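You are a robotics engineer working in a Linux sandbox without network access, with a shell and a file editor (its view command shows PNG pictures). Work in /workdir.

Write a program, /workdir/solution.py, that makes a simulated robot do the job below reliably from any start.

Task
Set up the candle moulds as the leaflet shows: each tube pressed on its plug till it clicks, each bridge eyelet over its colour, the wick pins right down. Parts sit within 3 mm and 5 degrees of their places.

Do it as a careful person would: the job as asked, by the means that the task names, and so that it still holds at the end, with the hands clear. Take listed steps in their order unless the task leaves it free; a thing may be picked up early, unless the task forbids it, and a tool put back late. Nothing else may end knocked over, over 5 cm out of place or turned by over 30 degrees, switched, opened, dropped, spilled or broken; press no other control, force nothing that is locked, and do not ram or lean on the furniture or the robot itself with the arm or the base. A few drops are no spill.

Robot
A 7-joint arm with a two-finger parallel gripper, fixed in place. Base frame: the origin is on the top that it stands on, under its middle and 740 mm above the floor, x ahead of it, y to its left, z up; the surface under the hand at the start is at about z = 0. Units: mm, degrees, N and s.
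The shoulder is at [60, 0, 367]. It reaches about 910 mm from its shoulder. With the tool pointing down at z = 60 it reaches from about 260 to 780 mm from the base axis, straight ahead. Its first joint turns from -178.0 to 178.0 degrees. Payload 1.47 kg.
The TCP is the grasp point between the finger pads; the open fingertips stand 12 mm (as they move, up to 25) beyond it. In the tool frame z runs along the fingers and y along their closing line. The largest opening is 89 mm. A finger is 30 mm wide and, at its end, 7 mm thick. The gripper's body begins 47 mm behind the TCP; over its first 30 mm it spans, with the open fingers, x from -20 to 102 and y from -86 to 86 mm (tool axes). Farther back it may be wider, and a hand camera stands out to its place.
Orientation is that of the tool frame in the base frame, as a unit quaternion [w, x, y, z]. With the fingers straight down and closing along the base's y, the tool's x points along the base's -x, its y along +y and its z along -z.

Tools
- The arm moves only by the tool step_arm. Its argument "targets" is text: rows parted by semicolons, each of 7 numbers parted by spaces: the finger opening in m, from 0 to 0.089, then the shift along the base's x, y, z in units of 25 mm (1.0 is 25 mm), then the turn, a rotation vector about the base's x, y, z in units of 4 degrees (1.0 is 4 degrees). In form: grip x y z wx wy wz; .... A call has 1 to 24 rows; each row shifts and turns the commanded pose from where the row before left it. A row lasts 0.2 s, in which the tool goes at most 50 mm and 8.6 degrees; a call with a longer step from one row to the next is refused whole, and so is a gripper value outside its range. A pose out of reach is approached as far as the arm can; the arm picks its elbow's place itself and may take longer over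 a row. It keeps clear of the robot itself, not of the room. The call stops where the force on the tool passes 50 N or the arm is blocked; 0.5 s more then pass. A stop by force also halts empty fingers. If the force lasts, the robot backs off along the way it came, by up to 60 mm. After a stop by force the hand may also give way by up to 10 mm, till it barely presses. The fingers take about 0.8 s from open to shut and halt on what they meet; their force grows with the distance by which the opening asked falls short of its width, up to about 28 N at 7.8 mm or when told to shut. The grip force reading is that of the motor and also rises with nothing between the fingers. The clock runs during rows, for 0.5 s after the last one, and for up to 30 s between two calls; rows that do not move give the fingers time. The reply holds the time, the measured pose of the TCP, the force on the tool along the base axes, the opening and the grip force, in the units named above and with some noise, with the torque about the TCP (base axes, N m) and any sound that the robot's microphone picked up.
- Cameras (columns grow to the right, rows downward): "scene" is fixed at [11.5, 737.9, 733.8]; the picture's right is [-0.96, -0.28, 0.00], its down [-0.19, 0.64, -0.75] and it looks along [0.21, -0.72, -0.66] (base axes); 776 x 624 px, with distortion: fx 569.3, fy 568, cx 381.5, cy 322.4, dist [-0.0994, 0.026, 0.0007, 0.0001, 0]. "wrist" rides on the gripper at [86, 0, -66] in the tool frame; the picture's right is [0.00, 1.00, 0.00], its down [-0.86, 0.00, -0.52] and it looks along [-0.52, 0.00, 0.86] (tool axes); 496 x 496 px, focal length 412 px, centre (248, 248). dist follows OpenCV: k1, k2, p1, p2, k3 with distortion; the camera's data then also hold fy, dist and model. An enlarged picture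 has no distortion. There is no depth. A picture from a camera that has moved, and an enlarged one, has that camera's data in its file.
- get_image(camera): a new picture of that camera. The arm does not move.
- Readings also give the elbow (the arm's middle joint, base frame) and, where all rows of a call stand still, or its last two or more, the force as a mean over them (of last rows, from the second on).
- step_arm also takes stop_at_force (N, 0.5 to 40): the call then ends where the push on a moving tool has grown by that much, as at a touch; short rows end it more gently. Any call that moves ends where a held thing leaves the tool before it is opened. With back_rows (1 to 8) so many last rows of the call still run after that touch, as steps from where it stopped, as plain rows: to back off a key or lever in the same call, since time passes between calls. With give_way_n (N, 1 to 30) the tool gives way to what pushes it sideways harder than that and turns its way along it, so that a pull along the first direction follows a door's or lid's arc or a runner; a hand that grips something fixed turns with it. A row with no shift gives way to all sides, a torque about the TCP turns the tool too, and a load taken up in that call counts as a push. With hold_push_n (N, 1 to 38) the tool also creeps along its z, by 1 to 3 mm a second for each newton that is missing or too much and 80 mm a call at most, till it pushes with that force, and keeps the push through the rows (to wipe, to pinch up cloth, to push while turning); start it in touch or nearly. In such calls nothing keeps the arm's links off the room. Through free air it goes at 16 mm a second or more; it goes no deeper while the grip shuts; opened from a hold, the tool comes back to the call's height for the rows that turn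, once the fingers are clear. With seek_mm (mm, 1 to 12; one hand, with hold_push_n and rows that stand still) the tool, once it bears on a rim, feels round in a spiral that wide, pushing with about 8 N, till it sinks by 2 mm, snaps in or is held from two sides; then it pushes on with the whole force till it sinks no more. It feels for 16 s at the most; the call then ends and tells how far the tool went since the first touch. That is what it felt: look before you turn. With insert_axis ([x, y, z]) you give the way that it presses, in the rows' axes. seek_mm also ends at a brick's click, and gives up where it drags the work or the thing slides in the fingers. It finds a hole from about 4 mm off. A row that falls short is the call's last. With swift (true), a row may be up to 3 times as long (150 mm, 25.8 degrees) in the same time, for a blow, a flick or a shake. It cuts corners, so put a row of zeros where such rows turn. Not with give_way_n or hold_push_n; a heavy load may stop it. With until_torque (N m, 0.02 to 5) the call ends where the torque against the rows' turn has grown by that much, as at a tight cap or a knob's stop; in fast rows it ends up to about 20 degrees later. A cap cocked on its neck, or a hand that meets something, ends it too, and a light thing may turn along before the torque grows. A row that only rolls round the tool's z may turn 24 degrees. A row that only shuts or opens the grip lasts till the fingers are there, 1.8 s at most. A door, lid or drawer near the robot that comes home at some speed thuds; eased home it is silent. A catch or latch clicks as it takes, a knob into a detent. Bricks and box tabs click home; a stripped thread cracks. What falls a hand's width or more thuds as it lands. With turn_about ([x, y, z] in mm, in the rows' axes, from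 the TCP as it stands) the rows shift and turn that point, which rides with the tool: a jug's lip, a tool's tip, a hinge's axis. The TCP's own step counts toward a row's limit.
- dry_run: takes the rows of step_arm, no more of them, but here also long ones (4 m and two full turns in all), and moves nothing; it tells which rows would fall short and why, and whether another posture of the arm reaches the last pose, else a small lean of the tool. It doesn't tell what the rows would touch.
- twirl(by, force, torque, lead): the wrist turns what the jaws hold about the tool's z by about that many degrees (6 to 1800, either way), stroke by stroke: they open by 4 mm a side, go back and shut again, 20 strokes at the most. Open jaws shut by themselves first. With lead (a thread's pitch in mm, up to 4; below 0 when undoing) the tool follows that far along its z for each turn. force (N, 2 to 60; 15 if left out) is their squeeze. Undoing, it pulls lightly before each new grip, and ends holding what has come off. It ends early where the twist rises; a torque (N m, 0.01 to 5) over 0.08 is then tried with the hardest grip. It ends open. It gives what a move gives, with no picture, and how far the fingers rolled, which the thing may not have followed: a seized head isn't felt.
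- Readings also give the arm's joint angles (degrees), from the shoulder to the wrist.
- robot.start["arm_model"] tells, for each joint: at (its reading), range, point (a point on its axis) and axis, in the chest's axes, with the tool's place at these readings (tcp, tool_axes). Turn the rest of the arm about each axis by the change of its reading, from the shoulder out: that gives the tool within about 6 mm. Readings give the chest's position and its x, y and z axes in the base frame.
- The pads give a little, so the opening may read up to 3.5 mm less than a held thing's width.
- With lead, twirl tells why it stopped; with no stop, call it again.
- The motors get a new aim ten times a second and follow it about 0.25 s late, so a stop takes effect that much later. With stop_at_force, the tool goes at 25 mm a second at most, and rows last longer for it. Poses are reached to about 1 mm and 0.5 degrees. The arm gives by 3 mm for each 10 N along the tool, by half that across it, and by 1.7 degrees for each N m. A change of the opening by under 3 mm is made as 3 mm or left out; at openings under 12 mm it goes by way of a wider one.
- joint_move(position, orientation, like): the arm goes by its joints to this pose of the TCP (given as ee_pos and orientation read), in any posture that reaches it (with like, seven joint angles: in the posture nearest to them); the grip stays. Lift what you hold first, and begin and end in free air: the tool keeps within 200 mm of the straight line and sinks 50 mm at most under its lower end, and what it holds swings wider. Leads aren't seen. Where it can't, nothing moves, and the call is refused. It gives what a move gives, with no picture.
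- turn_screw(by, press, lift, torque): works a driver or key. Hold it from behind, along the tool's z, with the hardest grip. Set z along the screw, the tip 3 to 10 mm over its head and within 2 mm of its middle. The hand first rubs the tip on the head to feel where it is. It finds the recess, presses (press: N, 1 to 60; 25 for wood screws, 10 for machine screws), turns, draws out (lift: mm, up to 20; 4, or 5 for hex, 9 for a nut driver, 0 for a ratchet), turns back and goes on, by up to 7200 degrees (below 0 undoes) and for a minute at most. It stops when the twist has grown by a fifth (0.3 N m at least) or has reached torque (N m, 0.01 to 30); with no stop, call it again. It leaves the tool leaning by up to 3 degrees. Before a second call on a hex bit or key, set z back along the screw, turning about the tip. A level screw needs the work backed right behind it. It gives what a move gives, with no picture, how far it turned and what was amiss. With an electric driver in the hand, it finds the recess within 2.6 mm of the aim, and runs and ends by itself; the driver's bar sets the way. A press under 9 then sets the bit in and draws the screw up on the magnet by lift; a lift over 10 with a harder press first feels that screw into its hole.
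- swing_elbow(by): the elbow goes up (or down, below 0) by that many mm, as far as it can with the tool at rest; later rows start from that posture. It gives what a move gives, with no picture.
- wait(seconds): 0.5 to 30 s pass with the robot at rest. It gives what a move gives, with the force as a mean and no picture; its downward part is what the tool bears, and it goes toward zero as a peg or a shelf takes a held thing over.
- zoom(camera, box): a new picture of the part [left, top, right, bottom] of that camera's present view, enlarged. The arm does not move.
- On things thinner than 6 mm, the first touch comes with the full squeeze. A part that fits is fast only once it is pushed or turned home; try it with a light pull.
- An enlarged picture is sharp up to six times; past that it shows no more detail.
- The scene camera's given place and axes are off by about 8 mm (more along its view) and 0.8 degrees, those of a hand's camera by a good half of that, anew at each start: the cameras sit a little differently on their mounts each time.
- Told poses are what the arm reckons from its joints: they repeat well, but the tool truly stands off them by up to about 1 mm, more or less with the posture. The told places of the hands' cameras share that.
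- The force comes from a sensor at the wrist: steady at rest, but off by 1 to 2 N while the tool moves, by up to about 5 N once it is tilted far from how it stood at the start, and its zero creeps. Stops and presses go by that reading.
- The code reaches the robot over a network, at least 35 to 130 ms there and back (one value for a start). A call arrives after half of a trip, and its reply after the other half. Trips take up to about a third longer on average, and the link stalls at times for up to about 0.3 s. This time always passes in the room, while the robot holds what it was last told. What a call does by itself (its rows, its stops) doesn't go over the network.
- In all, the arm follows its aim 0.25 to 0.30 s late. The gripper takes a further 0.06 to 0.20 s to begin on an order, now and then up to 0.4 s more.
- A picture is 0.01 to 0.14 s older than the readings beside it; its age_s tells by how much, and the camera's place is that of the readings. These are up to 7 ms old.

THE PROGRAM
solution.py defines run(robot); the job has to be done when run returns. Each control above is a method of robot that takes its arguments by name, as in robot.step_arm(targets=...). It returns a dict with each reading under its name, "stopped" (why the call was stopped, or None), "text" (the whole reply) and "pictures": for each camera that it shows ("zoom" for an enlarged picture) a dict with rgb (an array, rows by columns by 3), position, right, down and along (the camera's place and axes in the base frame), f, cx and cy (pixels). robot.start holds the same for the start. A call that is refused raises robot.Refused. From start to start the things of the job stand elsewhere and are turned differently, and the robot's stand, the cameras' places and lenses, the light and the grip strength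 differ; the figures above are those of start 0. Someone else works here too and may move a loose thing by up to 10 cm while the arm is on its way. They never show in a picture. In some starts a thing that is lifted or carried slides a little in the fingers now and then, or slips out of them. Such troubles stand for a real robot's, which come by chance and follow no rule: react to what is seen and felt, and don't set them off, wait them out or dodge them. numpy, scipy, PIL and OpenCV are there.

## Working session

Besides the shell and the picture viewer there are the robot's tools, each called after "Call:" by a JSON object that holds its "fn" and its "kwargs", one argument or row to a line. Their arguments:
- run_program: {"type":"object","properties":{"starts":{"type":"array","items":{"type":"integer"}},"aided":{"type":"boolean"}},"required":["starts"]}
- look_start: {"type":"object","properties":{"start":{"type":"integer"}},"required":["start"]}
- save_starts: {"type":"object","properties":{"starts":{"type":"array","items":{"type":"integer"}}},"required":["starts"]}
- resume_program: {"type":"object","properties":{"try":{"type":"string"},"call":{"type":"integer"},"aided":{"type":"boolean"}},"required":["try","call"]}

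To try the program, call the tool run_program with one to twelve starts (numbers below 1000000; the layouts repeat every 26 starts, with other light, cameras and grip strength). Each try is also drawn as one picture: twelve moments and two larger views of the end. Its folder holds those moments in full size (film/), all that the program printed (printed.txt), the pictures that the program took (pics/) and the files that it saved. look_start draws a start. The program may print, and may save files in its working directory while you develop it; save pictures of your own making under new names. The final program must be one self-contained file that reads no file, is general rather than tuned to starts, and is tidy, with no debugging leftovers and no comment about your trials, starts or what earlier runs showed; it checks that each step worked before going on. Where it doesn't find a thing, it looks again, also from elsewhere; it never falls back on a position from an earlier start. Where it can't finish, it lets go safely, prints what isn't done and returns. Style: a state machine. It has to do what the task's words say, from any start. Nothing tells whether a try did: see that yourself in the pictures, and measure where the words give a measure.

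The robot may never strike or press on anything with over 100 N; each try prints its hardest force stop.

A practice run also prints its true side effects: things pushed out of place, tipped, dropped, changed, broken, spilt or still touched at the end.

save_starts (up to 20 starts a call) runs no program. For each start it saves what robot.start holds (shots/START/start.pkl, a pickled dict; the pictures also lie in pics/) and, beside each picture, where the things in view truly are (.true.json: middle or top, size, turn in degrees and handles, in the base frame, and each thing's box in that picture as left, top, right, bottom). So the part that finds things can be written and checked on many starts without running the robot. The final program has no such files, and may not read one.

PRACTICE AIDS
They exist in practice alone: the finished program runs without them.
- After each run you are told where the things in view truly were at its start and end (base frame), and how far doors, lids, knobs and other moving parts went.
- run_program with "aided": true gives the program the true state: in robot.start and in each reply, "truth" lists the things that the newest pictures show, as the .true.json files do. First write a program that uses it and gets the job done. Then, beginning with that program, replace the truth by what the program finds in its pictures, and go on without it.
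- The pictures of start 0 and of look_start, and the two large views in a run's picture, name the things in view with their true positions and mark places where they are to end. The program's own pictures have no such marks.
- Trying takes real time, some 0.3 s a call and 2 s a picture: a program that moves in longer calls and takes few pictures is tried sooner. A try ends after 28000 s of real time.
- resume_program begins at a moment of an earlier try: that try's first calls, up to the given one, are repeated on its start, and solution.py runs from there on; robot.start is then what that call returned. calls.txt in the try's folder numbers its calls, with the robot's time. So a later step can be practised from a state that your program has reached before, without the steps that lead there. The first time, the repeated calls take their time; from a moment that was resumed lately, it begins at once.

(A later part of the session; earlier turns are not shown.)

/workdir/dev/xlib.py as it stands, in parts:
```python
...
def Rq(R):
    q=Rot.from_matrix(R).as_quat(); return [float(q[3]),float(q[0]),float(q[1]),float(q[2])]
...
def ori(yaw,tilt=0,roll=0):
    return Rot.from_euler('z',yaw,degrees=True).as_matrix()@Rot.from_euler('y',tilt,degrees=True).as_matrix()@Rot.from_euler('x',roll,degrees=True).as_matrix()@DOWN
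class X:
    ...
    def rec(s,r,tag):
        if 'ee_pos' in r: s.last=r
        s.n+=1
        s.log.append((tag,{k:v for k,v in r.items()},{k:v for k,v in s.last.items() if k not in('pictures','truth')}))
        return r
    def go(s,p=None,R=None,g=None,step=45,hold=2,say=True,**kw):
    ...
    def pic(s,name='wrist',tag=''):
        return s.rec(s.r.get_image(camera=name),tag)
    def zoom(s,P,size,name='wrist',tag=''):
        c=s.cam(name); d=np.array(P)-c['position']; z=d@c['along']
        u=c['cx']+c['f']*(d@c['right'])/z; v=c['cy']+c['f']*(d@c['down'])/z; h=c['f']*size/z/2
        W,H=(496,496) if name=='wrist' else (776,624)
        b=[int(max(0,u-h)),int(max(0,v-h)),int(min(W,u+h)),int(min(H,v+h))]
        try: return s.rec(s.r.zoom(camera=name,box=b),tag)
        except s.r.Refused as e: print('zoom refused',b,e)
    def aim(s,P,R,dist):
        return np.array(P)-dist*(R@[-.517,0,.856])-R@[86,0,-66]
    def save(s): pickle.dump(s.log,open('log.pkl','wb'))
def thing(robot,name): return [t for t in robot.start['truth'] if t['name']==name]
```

View /workdir/tmp/a.png

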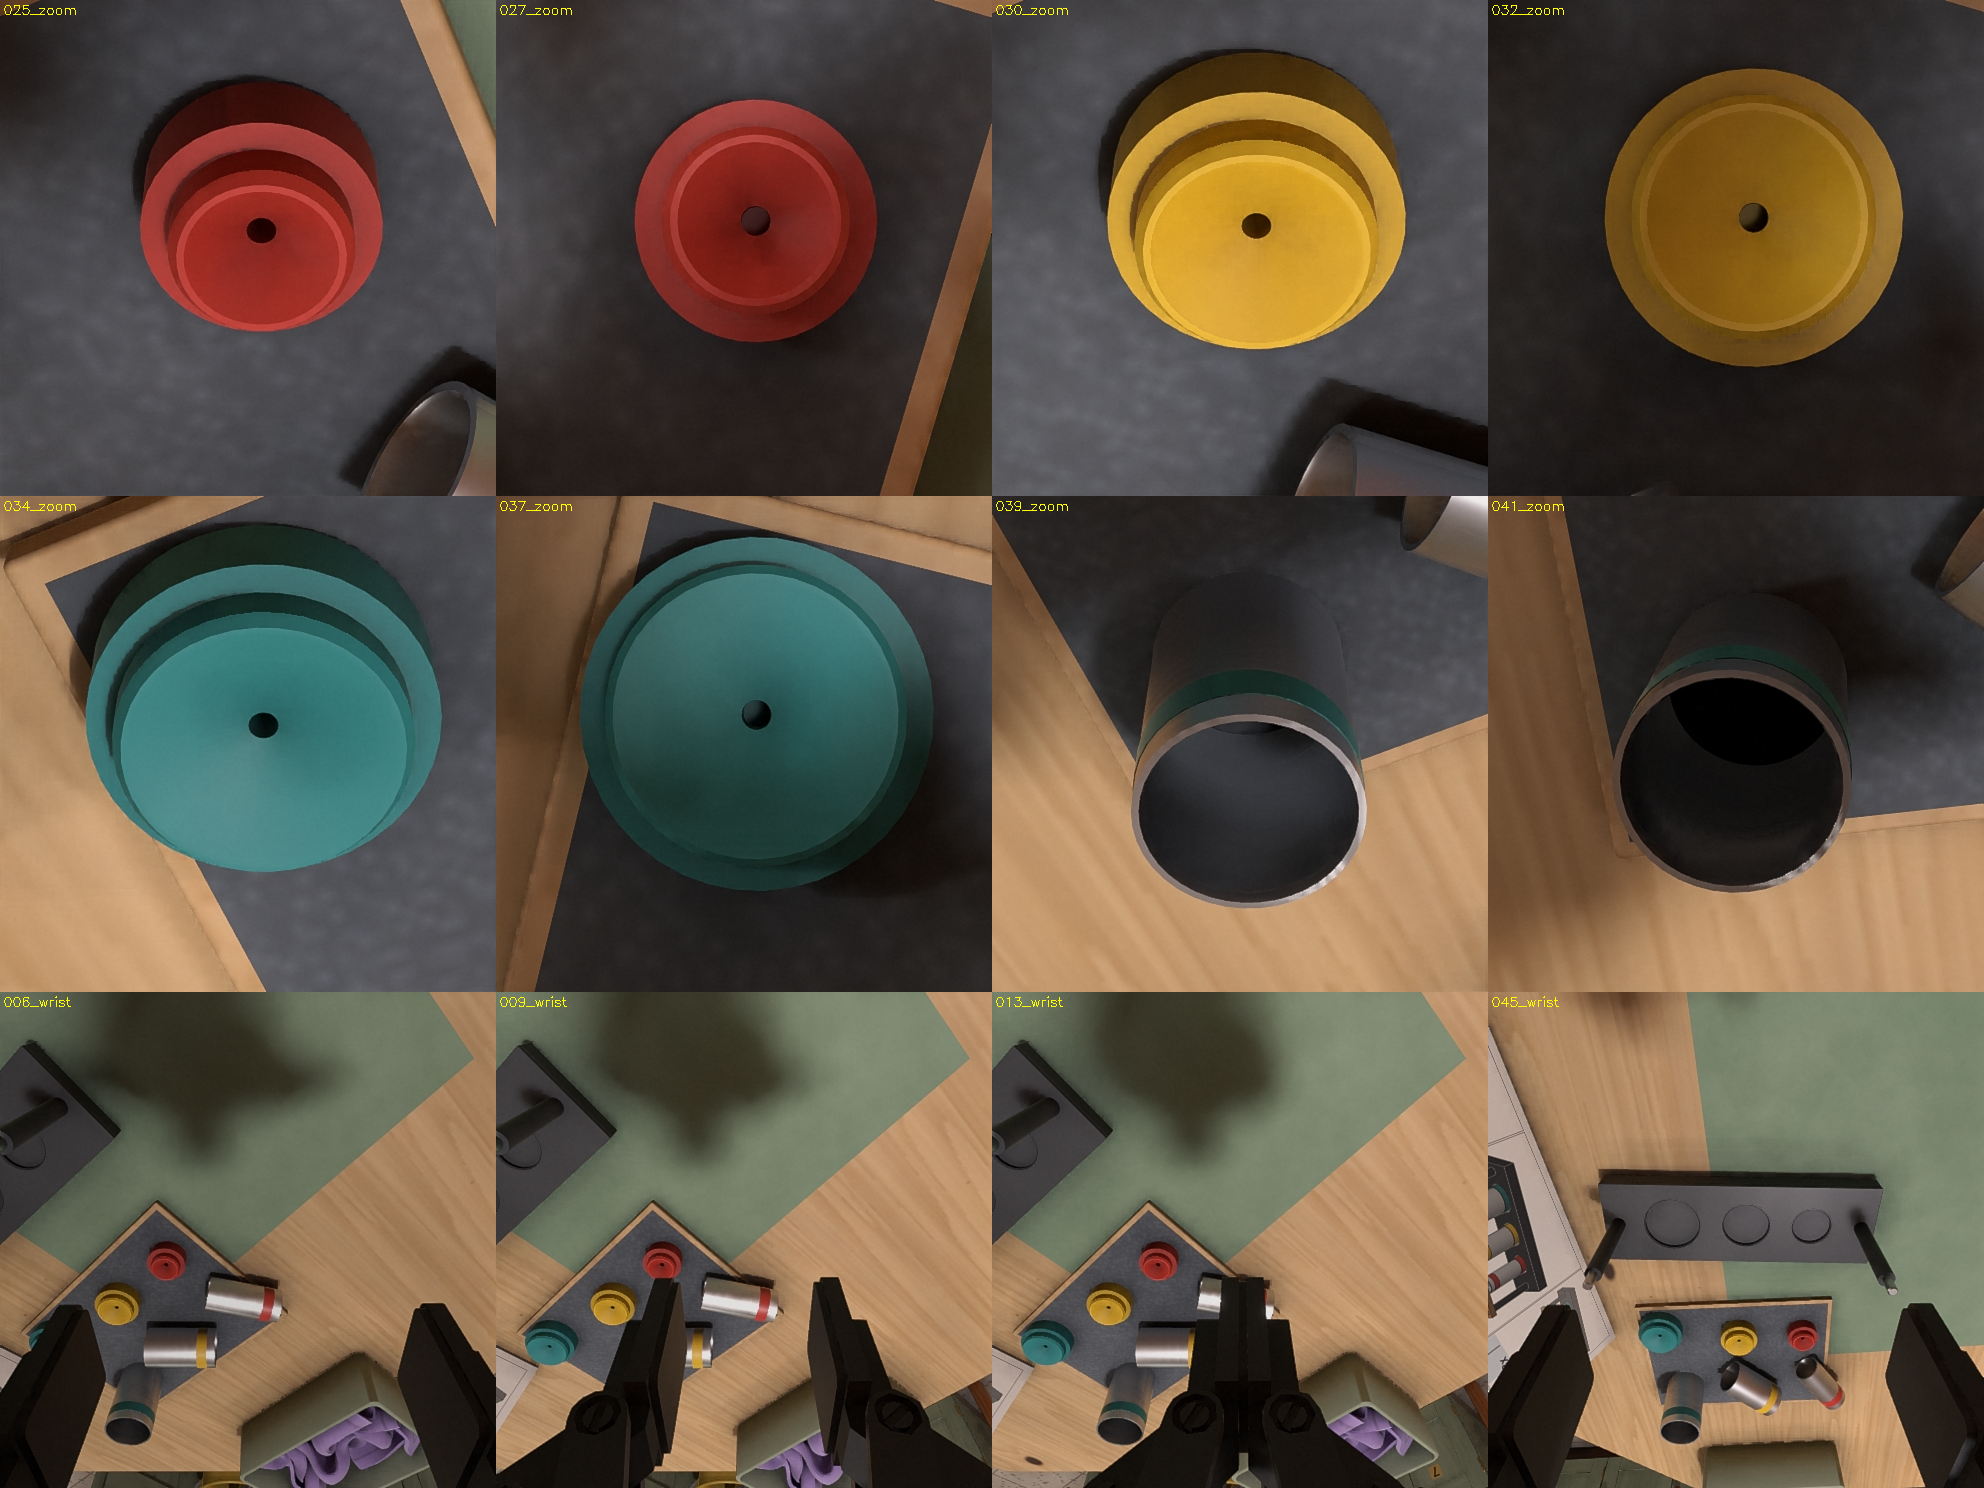

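View /workdir/tmp/b.png

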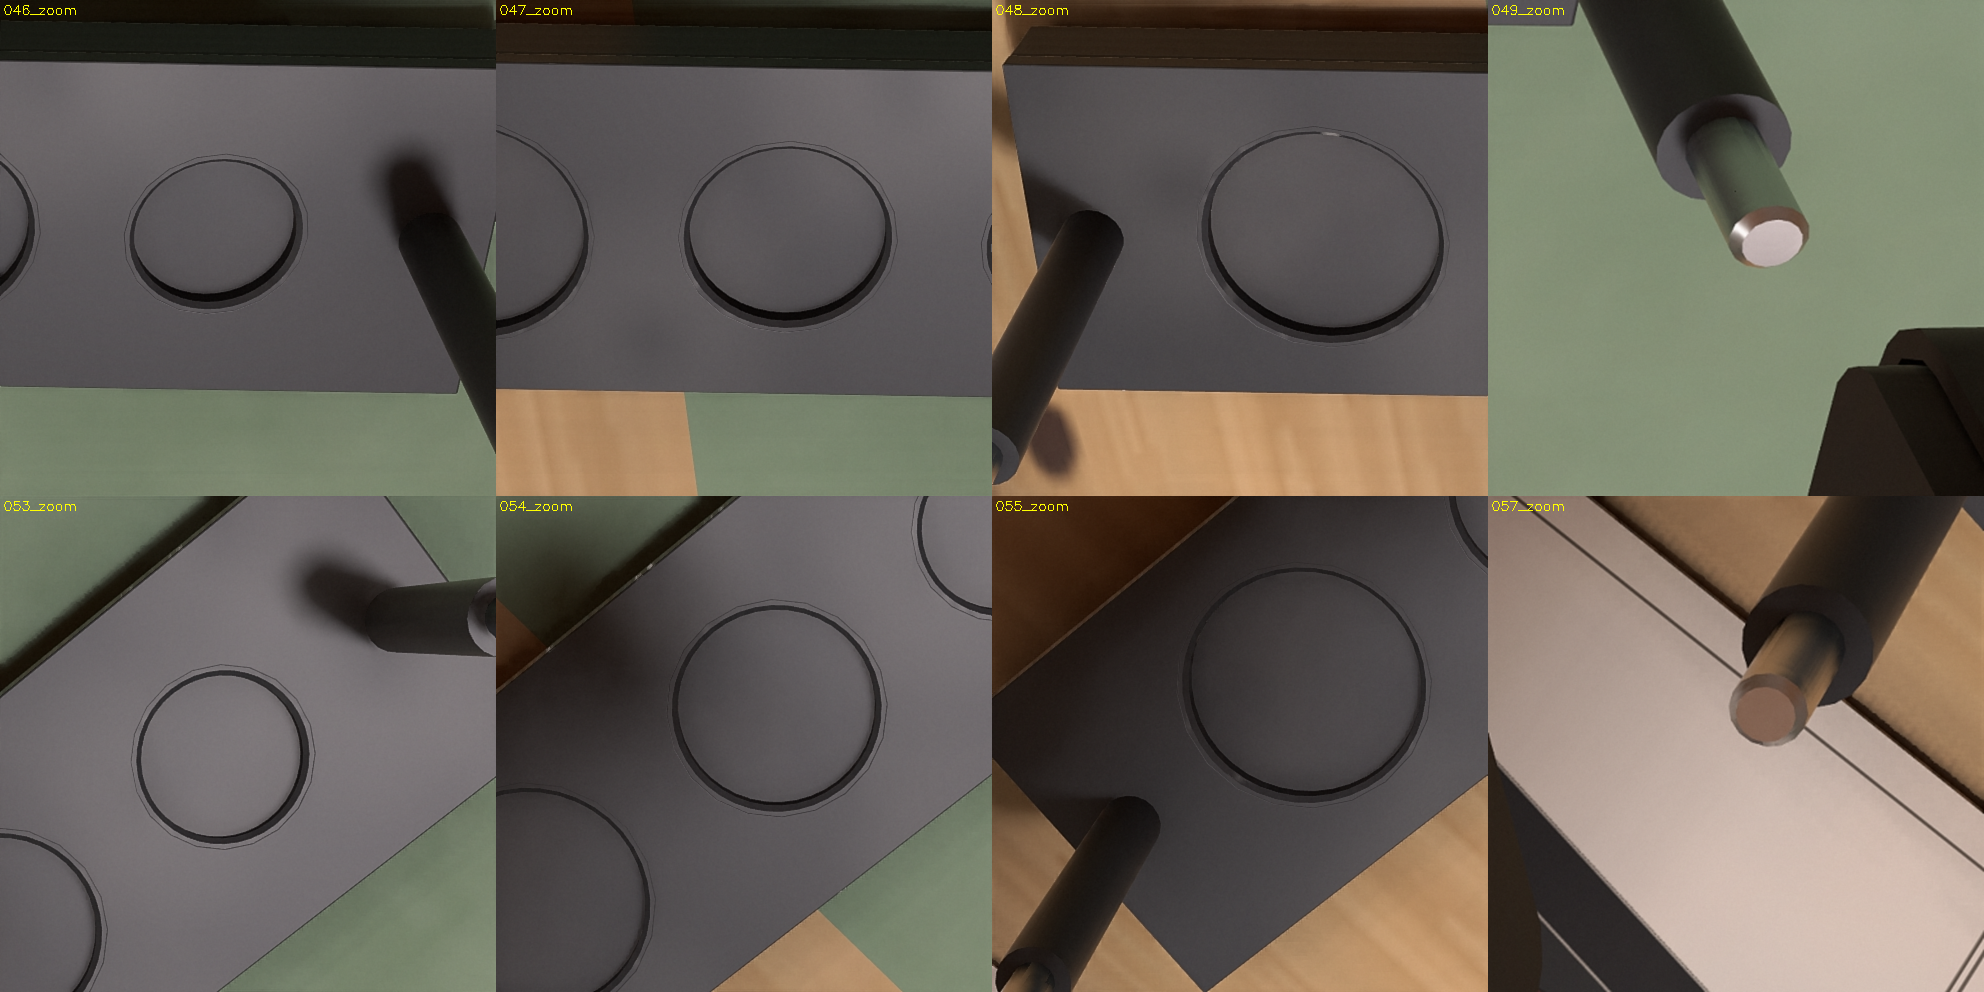

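```bash
cd /workdir; cat > tmp/kin0.py <<'E'
import pickle,numpy as np
from scipy.spatial.transform import Rotation as Rot
np.set_printoptions(precision=3,suppress=True,linewidth=150)
for s in (0,4,9):
    m=pickle.load(open(f'shots/{s}/start.pkl','rb'))['arm_model']
    P=np.array(m['point']+[m['tcp']]);A=np.array(m['axis']);T=np.array(m['tool_axes']).T
    for i in range(7):
        R=Rot.from_rotvec(-A[i]/np.linalg.norm(A[i])*m['at'][i],degrees=True).as_matrix()
        P[i+1:]=(P[i+1:]-P[i])@R.T+P[i];A[i+1:]=A[i+1:]@R.T;T=R@T
    print(np.hstack([P[:7],A]),P[7],T,sep='\n')
E
python3 tmp/kin0.py
cat > tmp/ortho.py <<'E'
import pickle,numpy as np,cv2,sys
def proj(c,P):
    d=P-c['position'];z=d@c['along'];x=d@c['right']/z;y=d@c['down']/z
    if 'dist' in c:
        k1,k2,p1,p2,k3=c['dist'];r=x*x+y*y;g=1+k1*r+k2*r*r+k3*r**3
        x,y=x*g+2*p1*x*y+p2*(r+2*x*x),y*g+p1*(r+2*y*y)+2*p2*x*y
    return np.stack([c['cx']+c['f']*x,c['cy']+c.get('fy',c['f'])*y],-1)
if __name__=='__main__':
    X,Y=np.meshgrid(np.arange(250,-250,-1.),np.arange(300,-250,-1.),indexing='ij')
    ims=[]
    for s in (1,7,14,16,13,23):
        c=pickle.load(open(f'shots/{s}/start.pkl','rb'))['pictures']['scene']
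        uv=proj(c,np.stack([X,Y,X*0+100],-1)).astype(np.float32)
        im=cv2.remap(c['rgb'],uv[...,0],uv[...,1],cv2.INTER_LINEAR)[:,:,::-1]
        im=(255*(im/255)**.6).astype(np.uint8).copy()
        for v in range(-200,300,100):
            cv2.line(im,(0,250-v),(550,250-v),(0,255,0),1);cv2.line(im,(300-v,0),(300-v,500),(0,255,0),1)
            cv2.putText(im,str(v),(2,250-v),0,.4,(0,255,255));cv2.putText(im,str(v),(300-v,12),0,.4,(0,255,255))
        ims.append(im)
    cv2.imwrite('tmp/a.png',np.vstack([np.hstack(ims[:3]),np.hstack(ims[3:])]))
E
python3 tmp/ortho.py
```

```text
[[ 60.      0.      0.      0.      0.      1.   ]
 [ 60.      0.      0.     -0.      1.      0.   ]
 [ 60.003   0.026 293.025  -0.     -0.      1.   ]
 [112.505   0.008 292.985  -0.      1.     -0.   ]
 [ 34.928  -0.019 635.469   0.     -0.      1.   ]
 [ 34.928  -0.019 635.469  -0.      1.     -0.   ]
 [-40.972   0.01  732.523   0.     -0.      1.   ]]
[-40.892  -0.027 882.323]
[[-1.  0.  0.]
 [-0. -1. -0.]
 [ 0. -0.  1.]]
[[ 60.      0.      0.      0.      0.      1.   ]
 [ 60.      0.      0.     -0.      1.      0.   ]
 [ 60.014   0.058 293.048  -0.      0.      1.   ]
 [112.476   0.01  293.054  -0.      1.     -0.   ]
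 [ 34.99    0.044 635.59   -0.      0.      1.   ]
 [ 34.99    0.044 635.59    0.      1.     -0.   ]
 [-41.044   0.069 732.59   -0.      0.      1.   ]]
[-41.052   0.065 882.39 ]
[[-1. -0. -0.]
 [ 0. -1.  0.]
 [-0.  0.  1.]]
[[ 60.      0.      0.      0.      0.      1.   ]
 [ 60.      0.      0.     -0.      1.      0.   ]
 [ 60.011  -0.026 292.999  -0.      0.      1.   ]
 [112.544   0.045 293.044  -0.      1.     -0.   ]
 [ 35.1     0.066 635.524   0.      0.      1.   ]
 [ 35.1     0.066 635.524  -0.      1.     -0.   ]
 [-40.881   0.063 732.553   0.      0.      1.   ]]
[-40.846   0.116 882.353]
[[-1.  0.  0.]
 [-0. -1.  0.]
 [ 0.  0.  1.]]
```

View /workdir/tmp/a.png

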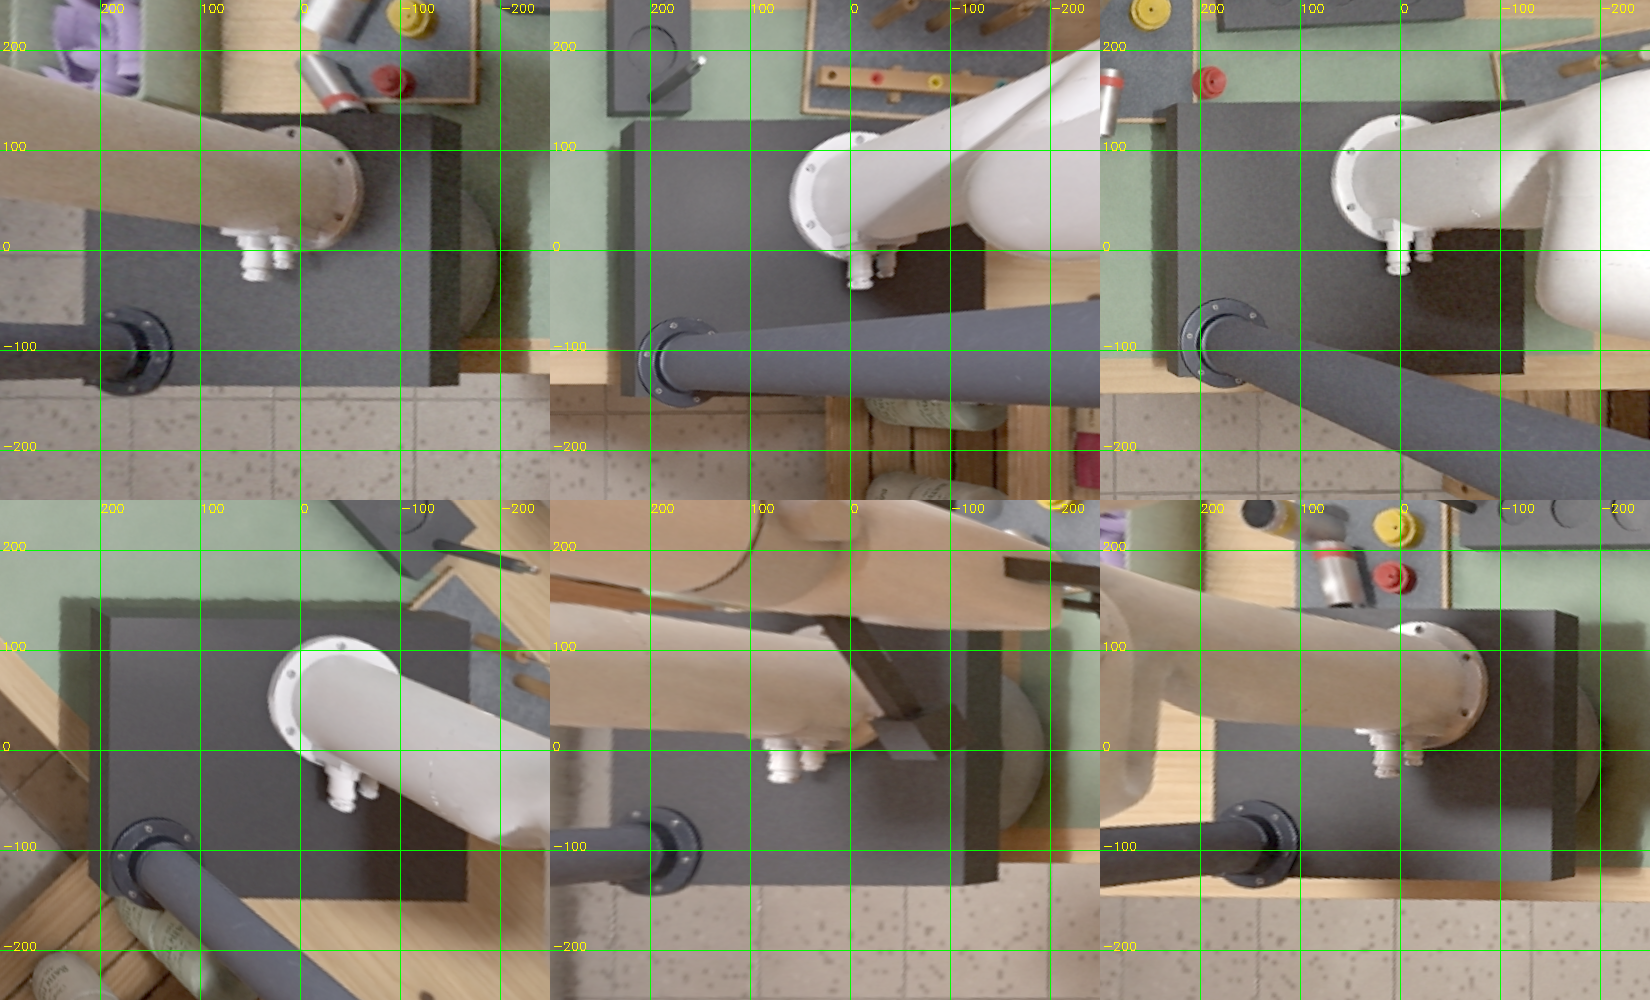

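```bash
cd /workdir; mkdir -p src; cat > src/a_head.py <<'E'
"""Sets up the candle moulds: plugs, tubes, bridge and wick pins, in the leaflet's order.

Units are mm, degrees and N, in the robot's base frame unless a name says otherwise.
"""
import copy
import itertools

import cv2
import numpy as np
from scipy import ndimage
from scipy.spatial.transform import Rotation

# ---------------------------------------------------------------- geometry

EX, EY, EZ = np.eye(3)


class Trouble(Exception):
    """A step did not work."""


def norm(v):
    return np.linalg.norm(v, axis=-1)


def unit(v):
    v = np.asarray(v, float)
    return v / np.maximum(norm(v)[..., None], 1e-12)


def dot(a, b):
    return (a * b).sum(-1)


def wrap(angle):
    return (angle + 180.0) % 360.0 - 180.0


def angle_between(a, b):
    return np.degrees(np.arccos(np.clip(dot(unit(a), unit(b)), -1, 1)))


def bearing(v):
    return np.degrees(np.arctan2(v[..., 1], v[..., 0]))


def heading(angle):
    a = np.radians(angle)
    return np.stack([np.cos(a), np.sin(a), np.zeros_like(a)], -1)


def pose(position=(0, 0, 0), axes=None):
    """A 4x4 pose, or an array of them."""
    position = np.asarray(position, float)
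    axes = np.eye(3) if axes is None else np.asarray(axes, float)
    out = np.zeros(np.broadcast_shapes(position.shape[:-1], axes.shape[:-2]) + (4, 4))
    out[..., :3, :3], out[..., :3, 3], out[..., 3, 3] = axes, position, 1
    return out


def spin(vector):
    """The pose that turns about the origin by a rotation vector."""
    vector = np.asarray(vector, float)
    axes = Rotation.from_rotvec(vector.reshape(-1, 3), degrees=True).as_matrix()
    return pose(axes=axes.reshape(vector.shape[:-1] + (3, 3)))


def turn(axis, angle):
    return spin(np.asarray(angle, float)[..., None] * axis)


def inverse(t):
    axes = np.swapaxes(t[..., :3, :3], -1, -2)
    return pose(-(axes @ t[..., :3, 3:])[..., 0], axes)


def apply(t, points):
    return np.asarray(points, float) @ np.swapaxes(t[..., :3, :3], -1, -2) + (
        t[..., None, :3, 3] if t.ndim > 2 else t[:3, 3])


def origin(t):
    return t[..., :3, 3]


def z_axis(t):
    return t[..., :3, 2]


def shifted(t, by):
    return pose(by) @ t


def rotation_between(a, b):
    """The rotation vector that turns the axes of pose a into those of pose b."""
    return Rotation.from_matrix(b[:3, :3] @ a[:3, :3].T).as_rotvec(degrees=True)


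def moved(t, shift, rotation):
    """Pose t, turned about its own origin and shifted."""
    return pose(origin(t) + shift, spin(rotation)[..., :3, :3] @ t[:3, :3])


def blend(a, b, shares):
    shares = np.asarray(shares, float)[..., None]
    return moved(a, shares * (origin(b) - origin(a)), shares * rotation_between(a, b))


def along(position, axis):
    """A pose with this z axis, and its x axis level."""
    z = unit(axis)
    x = np.cross(EZ, z)
    x = unit(x) if norm(x) > 1e-6 else EX
    return pose(position, np.stack([x, np.cross(z, x), z], -1))


def flat(x, y, z, yaw):
    return pose(np.stack(np.broadcast_arrays(x, y, z), -1)) @ turn(EZ, yaw)


def grid(*values):
    return [v.ravel().astype(float) for v in np.meshgrid(*values, indexing="ij")]

E
cat > src/b_kin.py <<'E'

# ---------------------------------------------------------------- the arm's kinematics

SHOULDER = np.array([60.0, 0.0, 367.0])
JOINT_POINTS = SHOULDER + np.array([[0, 0, 0], [0, 0, 0], [0, 0, 293], [52.5, 0, 293], [-25, 0, 635.5],
                                    [-25, 0, 635.5], [-101, 0, 732.5]])
JOINT_AXES = np.array([EZ, EY, EZ, EY, EZ, EY, EZ])
TOOL_AT_ZERO = pose(SHOULDER + [-101, 0, 882.3], np.diag([-1.0, -1.0, 1.0]))
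JOINT_LOW = np.array([-175, -116, -175, -3, -175, -95, -175.0])
JOINT_HIGH = np.array([175, 118, 175, 181, 175, 178, 175.0])


def link_poses(joints):
    """How each of the seven links has moved from the zero posture."""
    joints = np.asarray(joints, float)
    t, out = np.eye(4), []
    for i, (point, axis) in enumerate(zip(JOINT_POINTS, JOINT_AXES)):
        t = t @ pose(point) @ turn(axis, joints[..., i]) @ pose(-point)
        out.append(t)
    return out


def tool_pose(joints):
    return link_poses(joints)[6] @ TOOL_AT_ZERO


def postures(tool, last):
    """The elbow-up joint angles for tool poses, given the last joint's angle; NaN where out of reach."""
    last = np.asarray(last, float)
    c, s = np.cos(np.radians(last))[..., None], np.sin(np.radians(last))[..., None]
    z6 = z_axis(tool) + 0 * c
    x6 = -c * tool[..., :3, 0] + s * tool[..., :3, 1]
    y6 = np.cross(z6, x6)
    span = origin(tool) - 246.8 * z6 + 76 * x6 - SHOULDER
    length = norm(span)
    upper, lower = np.array([52.5, 293.0]), np.array([-77.5, 342.5])
    with np.errstate(invalid="ignore", divide="ignore"):
        bend = np.arccos((length ** 2 - upper @ upper - lower @ lower) / (2 * norm(upper) * norm(lower)))
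        q4 = bend + np.arctan2(*upper) - np.arctan2(*lower)
        span_x = upper[0] * np.cos(q4) - upper[1] * np.sin(q4) + lower[0]
        span_z = upper[0] * np.sin(q4) + upper[1] * np.cos(q4) + lower[1]
        a, b = dot(span, x6), dot(span, z6)
        swing = np.arccos(span_z / np.hypot(a, b))
        both = []
        for phase in (np.arctan2(a, b) + swing, np.arctan2(a, b) - swing):
            z4 = np.sin(phase)[..., None] * x6 + np.cos(phase)[..., None] * z6
            x4 = (span - span_z[..., None] * z4) / span_x[..., None]
            y4 = np.cross(z4, x4)
            z3 = np.cos(q4)[..., None] * z4 - np.sin(q4)[..., None] * x4
            side = np.cross(EZ, z3)
            side = unit(side * np.where(dot(side, y4) < 0, -1, 1)[..., None])
            ahead = np.cross(side, EZ)
            q1 = np.arctan2(ahead[..., 1], ahead[..., 0])
            q2 = np.arctan2(dot(z3, ahead), z3[..., 2])
            q3 = np.arctan2(dot(np.cross(side, y4), z3), dot(side, y4))
            q5 = np.arctan2(-dot(y6, x4), dot(y6, y4))
            joints = np.degrees(np.stack([q1, q2, q3, q4, q5, -phase, np.radians(last) + 0 * q1], -1))
            joints[..., 5] = wrap(joints[..., 5])
            both.append((joints, y4[..., 0] * -span[..., 1] + y4[..., 1] * span[..., 0]))
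    return np.where((both[0][1] > both[1][1])[..., None], both[0][0], both[1][0])


def joint_margin(joints):
    return np.nan_to_num(np.minimum(joints - JOINT_LOW, JOINT_HIGH - joints).min(-1), nan=-99)

E
cat > tmp/ov.py <<'E'
import sys,pickle
exec(open('src/a_head.py').read()+open('src/b_kin.py').read())
sys.path.insert(0,'tmp'); from ortho import proj
np.set_printoptions(precision=2,suppress=True,linewidth=150)
exec(open('tmp/sph.py').read())
ims=[]
for s,box in ((7,(100,0,776,500)),(14,(60,0,736,500)),(16,(100,0,776,500)),(23,(0,0,676,500)),(0,(100,0,776,500)),(22,(0,0,676,500))):
    d=pickle.load(open(f'shots/{s}/start.pkl','rb')); c=d['pictures']['scene']; q=np.array(d['arm_model']['at'])
    T=tool_pose(q); print(q,postures(T,q[6]),origin(T),d['ee_pos'])
    im=c['rgb'][:,:,::-1].copy(); L=[np.eye(4)]+link_poses(q)
    for k,x,y,z,r in SPH:
        P=apply(L[k],SHOULDER+[x,y,z]); uv=proj(c,P); rr=c['f']*r/((P-c['position'])@c['along'])
        cv2.circle(im,tuple(int(v) for v in uv),int(rr),[(255,0,0),(0,0,255),(0,200,0)][k%3],1)
    ims.append(im[box[1]:box[3],box[0]:box[2]])
cv2.imwrite('tmp/a.png',np.vstack([np.hstack(ims[:3]),np.hstack(ims[3:])]))
E
cat > tmp/sph.py <<'E'
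SPH=[(0,0,0,-230,50),(0,0,0,-160,48),(1,0,0,-80,48),(1,0,0,0,52),(2,0,70,0,55),(2,0,70,70,48),(2,0,30,130,52),(2,0,0,170,48),(3,20,0,240,48),(3,52,-20,293,50),
(4,52,-75,293,48),(4,10,-60,360,45),(4,-25,-20,420,45),(4,-25,0,460,42),(5,-25,10,520,42),(5,-25,45,580,35),(5,-25,50,635,42),(6,-25,0,635,45),(6,-101,0,650,45),(6,-101,0,700,42)]
E
python3 tmp/ov.py
```

```text
[  40.69    3.59    7.    109.78   -0.46   66.8  -132.21] [  40.69    3.59    7.    109.78   -0.46   66.8  -132.21] [391.75 362.2  344.62] [391.5, 362.3, 344.6]
[  80.3   -35.97  -72.62  133.37  -38.36   64.62 -149.85] [  80.3   -35.97  -72.62  133.37  -38.36   64.62 -149.85] [462.66  -0.43 274.84] [462.8, -0.3, 274.8]
[  89.03  -33.07  -69.42  132.    -34.15   65.24 -140.94] [  89.03  -33.07  -69.42  132.    -34.15   65.24 -140.94] [455.61  81.93 290.84] [455.7, 81.8, 290.8]
[  85.97  -47.21  -59.62  131.81  -40.09   79.85 -134.82] [  85.97  -47.21  -59.62  131.81  -40.09   79.85 -134.82] [425.44  65.5  336.77] [425.4, 65.7, 337.0]
[  54.61  -10.52    5.72  132.94    1.19   57.57 -120.45] [  54.61  -10.52    5.72  132.94    1.19   57.57 -120.45] [259.01 352.5  299.29] [258.8, 352.6, 299.4]
[-54.53 -32.83  22.09 149.73  13.36  61.89 137.99] [-54.53 -32.83  22.09 149.73  13.36  61.89 137.99] [ 326.08 -156.21  297.28] [326.2, -156.1, 297.3]
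```

View /workdir/tmp/a.png

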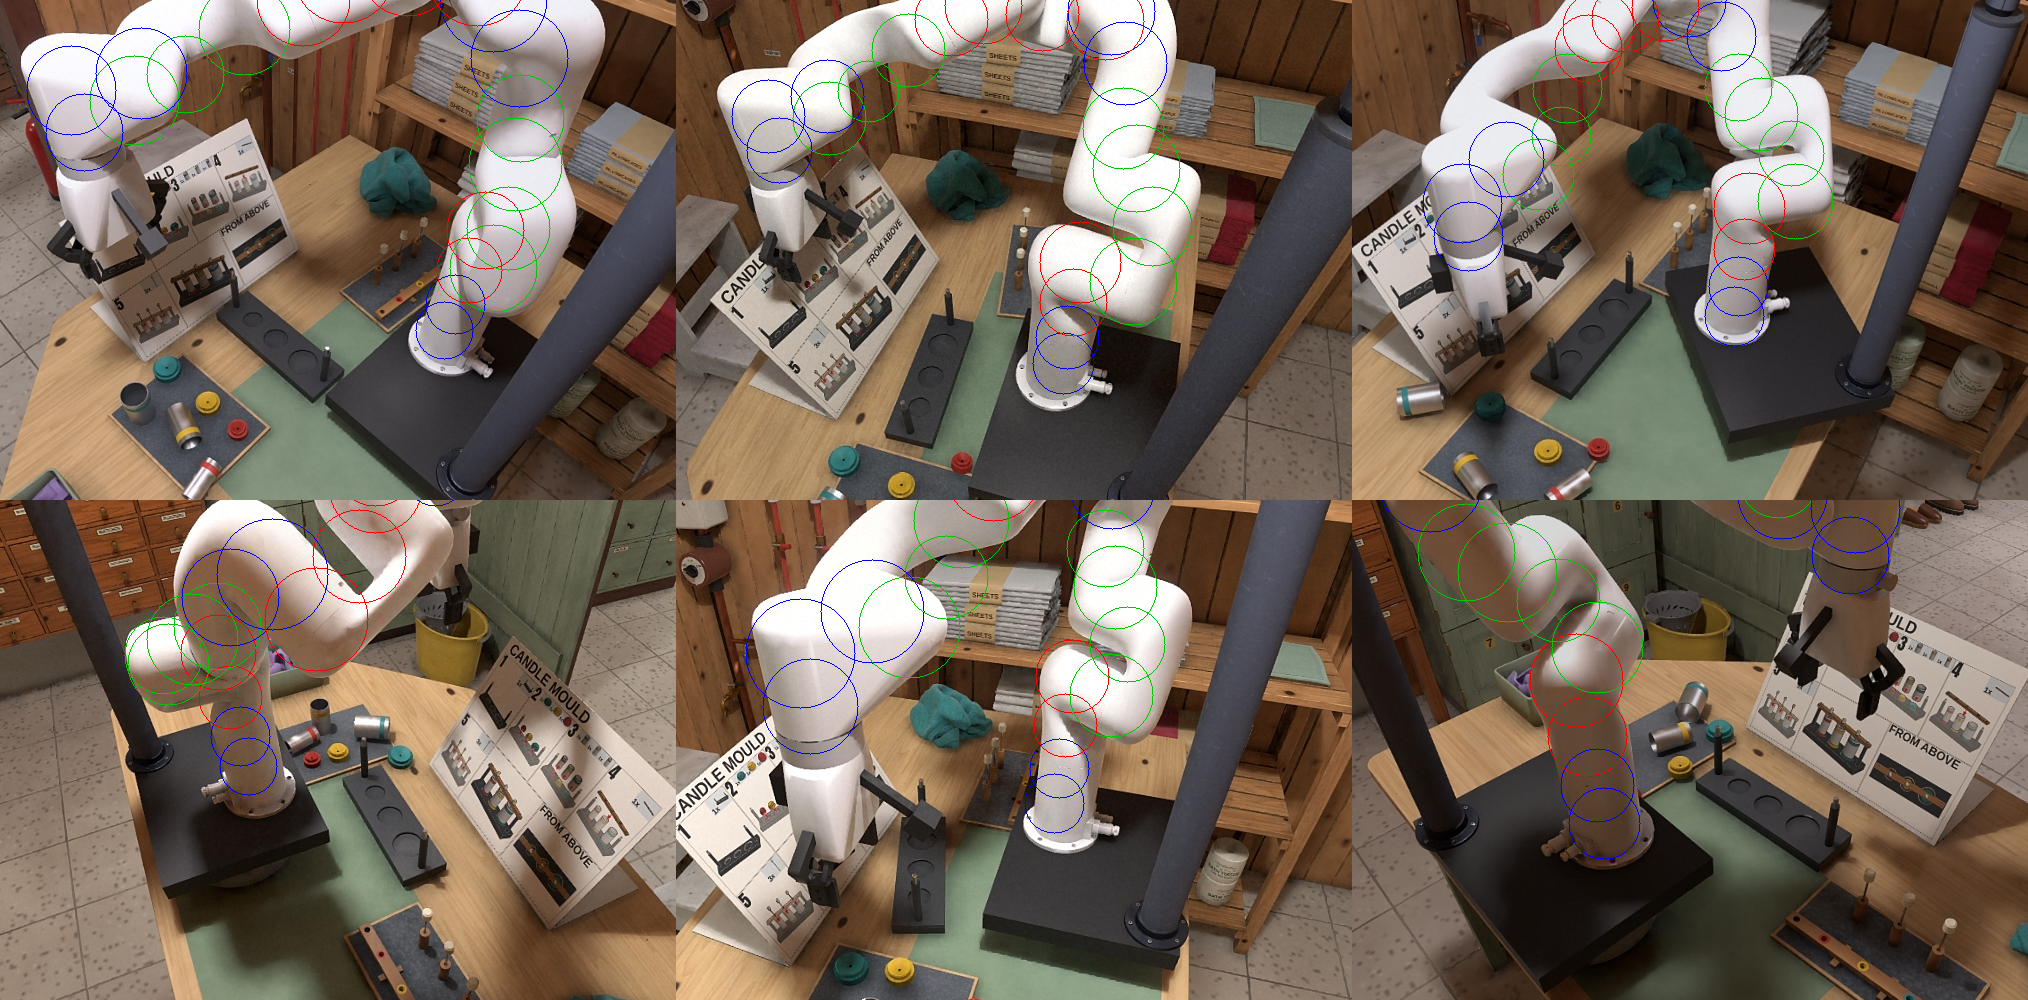

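```bash
cd /workdir; cat > src/c_body.py <<'E'

# ---------------------------------------------------------------- the robot's shape, as balls

# Link number, middle (from the shoulder, in the zero posture) and radius.
ARM_BALLS = np.array([
    [3, 30, 0, 250, 50], [3, 52, -10, 293, 52], [4, 52, -75, 293, 52], [4, 15, -65, 345, 48],
    [4, -25, -45, 400, 48], [4, -25, -10, 445, 48], [5, -25, -10, 490, 44], [5, -25, -40, 535, 40],
    [5, -25, -58, 585, 38], [5, -25, -58, 635, 44], [6, -25, -5, 635, 48], [6, -30, 25, 640, 44],
    [6, -63, 0, 645, 50], [6, -101, 0, 625, 46], [6, -101, 0, 660, 44], [6, -101, 0, 700, 43]], float)


def finger_reach(opening):
    """How far the fingertips stand beyond the TCP: the linkage swings them forward as it shuts."""
    return 12.3 + np.sqrt(55 ** 2 - (opening / 2 - 9) ** 2) - 42.04


def finger_balls(opening):
    face, tip = opening / 2, finger_reach(opening)
    swing = np.array([face - 9, tip + 29.74]) / 55
    elbow = np.array([35, -90.7]) + 45 * swing + 22 * np.array([swing[1], -swing[0]])
    balls = [(x, face + 3.5, tip - back, 3.5) for x in (-12.5, -6, 0, 6, 12.5) for back in (3.2, 9)]
    balls += [(x, face + 6, tip - back, 6) for x in (-10.5, 0, 10.5) for back in (16, 25, 34)]
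    balls += [(x, face + 12, tip - 45, 9) for x in (-9, 9)]
    balls += [(0, face + 20, tip - 52, 12), (0, face + 26, tip - 62, 12), (0, *elbow, 12)]
    balls = np.array(balls)
    return np.vstack([balls, balls * [1, -1, 1, 1]])


HOUSING_BALLS = np.array(
    [(x, y, -58, 12) for x in (-9, 9) for y in (-38, -19, 0, 19, 38)]
    + [(0, y, z, r) for y in (-26, 0, 26) for z, r in ((-80, 27), (-105, 31))]
    + [(0, y, -132, 38) for y in (-12, 12)] + [(0, 0, -160, 40), (0, 48, -163, 14), (0, -48, -163, 14)]
    + [(-42, y, z, 15) for y in (-9, 9) for z in (-90, -115)]
    + [(92, 0, -78, 26), (68, 0, -100, 13), (48, 0, -114, 13)], float)


def hand_balls(opening):
    return np.vstack([finger_balls(opening), HOUSING_BALLS])


def arm_balls(joints):
    """The middles of the arm's balls, from the elbow to the flange."""
    links = link_poses(joints)
    return np.stack([links[int(b[0]) - 1][..., :3, :] @ np.append(SHOULDER + b[1:4], 1) for b in ARM_BALLS], -2)

E
cat > tmp/ov2.py <<'E'
import sys,pickle
exec(''.join(open(f'src/{n}.py').read() for n in ('a_head','b_kin','c_body')))
sys.path.insert(0,'tmp'); from ortho import proj
log=pickle.load(open('runs/005_start4/log.pkl','rb'))
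ims=[]
for tag,r,last in log:
    if tag in('grip89','grip40'):
        c=r['pictures']['zoom'];q=np.array(last['joint angles']);T=tool_pose(q)
        im=(255*(c['rgb'][:,:,::-1]/255)**.7).astype(np.uint8).copy()
        B=hand_balls(last['opening']);P=np.vstack([apply(T,B[:,:3]),arm_balls(q)])+eval(sys.argv[1]);R=np.r_[B[:,3],ARM_BALLS[:,4]]
        uv=proj(c,P);rr=c['f']*R/((P-c['position'])@c['along'])
        for a,b in zip(uv,rr): cv2.circle(im,tuple(int(v*8) for v in a),int(b*8),(0,200,0),1,cv2.LINE_AA,3)
        ims.append(im[:,180:])
cv2.imwrite('tmp/a.png',np.hstack([ims[0],ims[2],ims[3]]))
E
python3 tmp/ov2.py "[0,0,0]"
```

```text
(no output)
```

View /workdir/tmp/a.png

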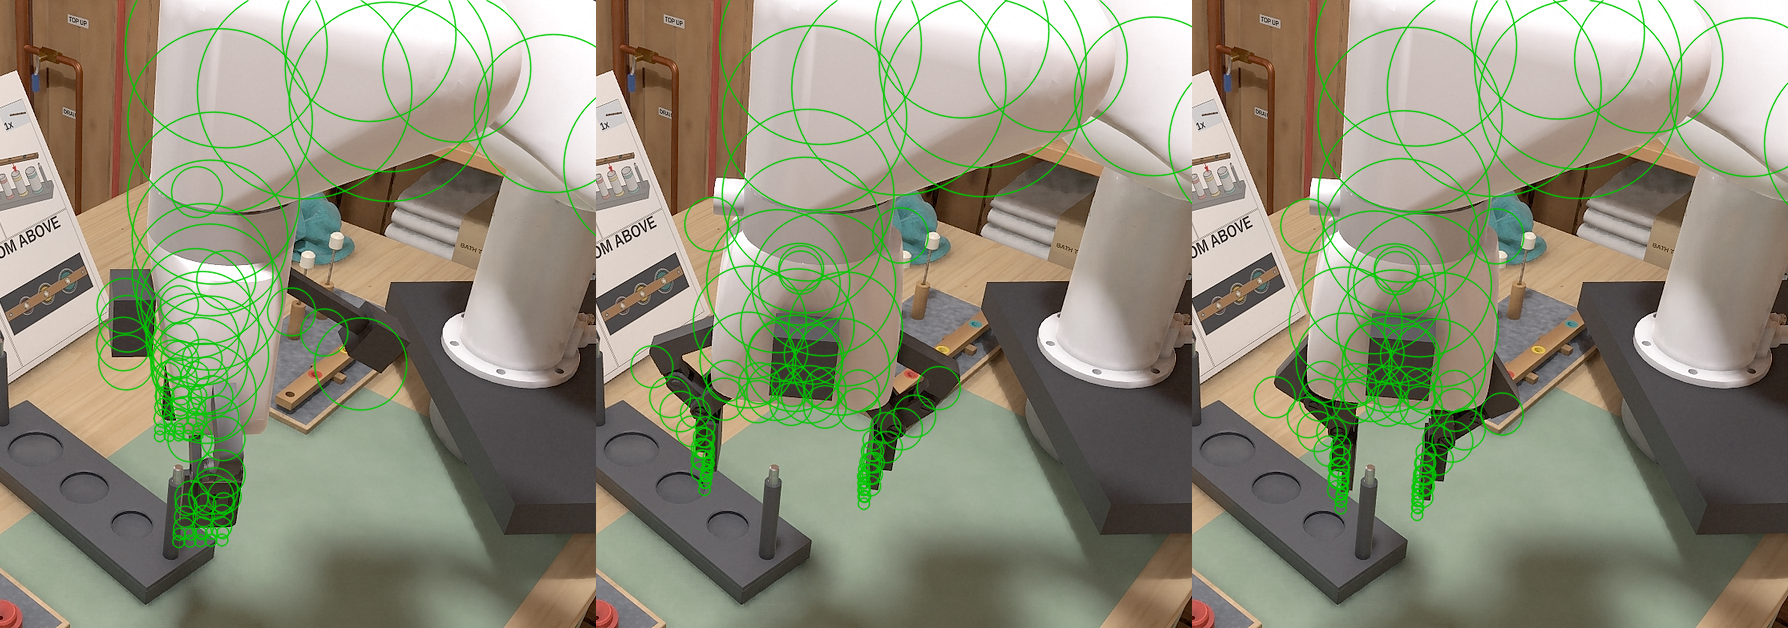

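```bash
cd /workdir; cat >> dev/xlib.py <<'E'
def canon(p,R):
    J=postures(pose(p,R),np.arange(-170,171,2.))
    c=np.nan_to_num((J[:,2]/40)**2+(J[:,4]/120)**2+np.maximum(0,25-joint_margin(J))**2/50,nan=1e9)
    return J[np.argmin(c)]
def goj(x,p,R):
    q=canon(p,R); t0=x.last['time_s']; q0=np.array(x.last['joint angles'])
    try: r=x.rec(x.r.joint_move(position=[float(v) for v in p],orientation=Rq(R),like=[float(v) for v in q]),'jm')
    except (x.r.Refused,ValueError) as e: print('refused',p,q,e); return None
    x.p=np.array(p,float); x.R=R
    print('jm',np.round(p,1),r['ee_pos'],np.round(q,1),r['joint angles'],'dq',np.abs(q-q0).max().round(),'dt',round(r['time_s']-t0,1),r['stopped'] or '')
    return r
E
cat src/a_head.py src/b_kin.py dev/xlib.py > solution.py; cat >> solution.py <<'E'
def run(robot):
    x=X(robot)
    P=np.array(thing(robot,'candle mould stand')[0]['centre']); P[2]=30
    a=np.radians(-51); u=np.array([np.cos(a),np.sin(a),0])
    goj(x,[380,0,380],ori(180))
    for yaw,tilt,dist in ((180,10,380),(90,0,340),(290,10,340),(130,31,300),(230,-10,380)):
        R=ori(yaw,tilt)
        if not goj(x,x.aim(P,R,dist),R): continue
        x.pic(tag='stand')
        for k in (-1,0,1): x.zoom(P+k*u*85+[0,0,-10],125,tag='stand')
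        for k in (-1,1): x.zoom(P+k*u*118+[0,0,85],60,tag='post')
    B=np.array(thing(robot,'pin bridge')[0]['centre']); u=np.array([.707,.707,0])
    for yaw,tilt,dist in ((135,20,330),(90,10,330),(180,10,330),(135,-10,330)):
        R=ori(yaw,tilt)
        if not goj(x,x.aim(B+u*20,R,dist),R): continue
        x.pic(tag='bridge')
        for k in (-1,0,1): x.zoom(B+k*u*85,110,tag='bridge')
    B=np.array([264,-124,80.])
    for yaw,tilt,dist in ((180,0,250),(135,-25,250),(220,-20,250)):
        R=ori(yaw,tilt)
        if not goj(x,x.aim(B,R,dist),R): continue
        x.pic(tag='pin'); x.zoom(B+[0,0,-15],130,tag='pin'); x.zoom(B+[0,0,28],45,tag='pin')
    B=np.array(thing(robot,'slim mould tube')[0]['centre'])
    goj(x,[400,100,330],ori(180))
    for yaw,tilt,dist in ((100,10,260),(200,0,260),(280,0,260)):
        R=ori(yaw,tilt)
        if not goj(x,x.aim(B,R,dist),R): continue
        x.pic(tag='tube'); x.zoom(B,100,tag='tube'); x.zoom([650,258,28],100,tag='tube'); x.zoom([549,252,19],70,tag='plug')
    goj(x,[450,150,200],ori(150))
    x.go([450,150,60]); x.go(R=ori(150,40)); x.go(R=ori(150,0,40)); x.go([450,250,200],ori(220));x.go([300,350,200],ori(220))
    x.save()
E
```

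```text
(no output)
```

```bash
cd /workdir; sed -i 's/goj(x,\[450,150,200\],ori(150))/goj(x,[330,350,200],ori(150))/; s/x.go(\[450,150,60\])/x.go([330,350,70])/; s/x.go(\[450,250,200\],ori(220))/x.go([330,350,220]);x.go([450,250,220],ori(220))/' solution.py; tail -4 solution.py
```

```text
        x.pic(tag='tube'); x.zoom(B,100,tag='tube'); x.zoom([650,258,28],100,tag='tube'); x.zoom([549,252,19],70,tag='plug')
    goj(x,[330,350,200],ori(150))
    x.go([330,350,70]); x.go(R=ori(150,40)); x.go(R=ori(150,0,40)); x.go([330,350,220]);x.go([450,250,220],ori(220));x.go([300,350,200],ori(220))
    x.save()
```

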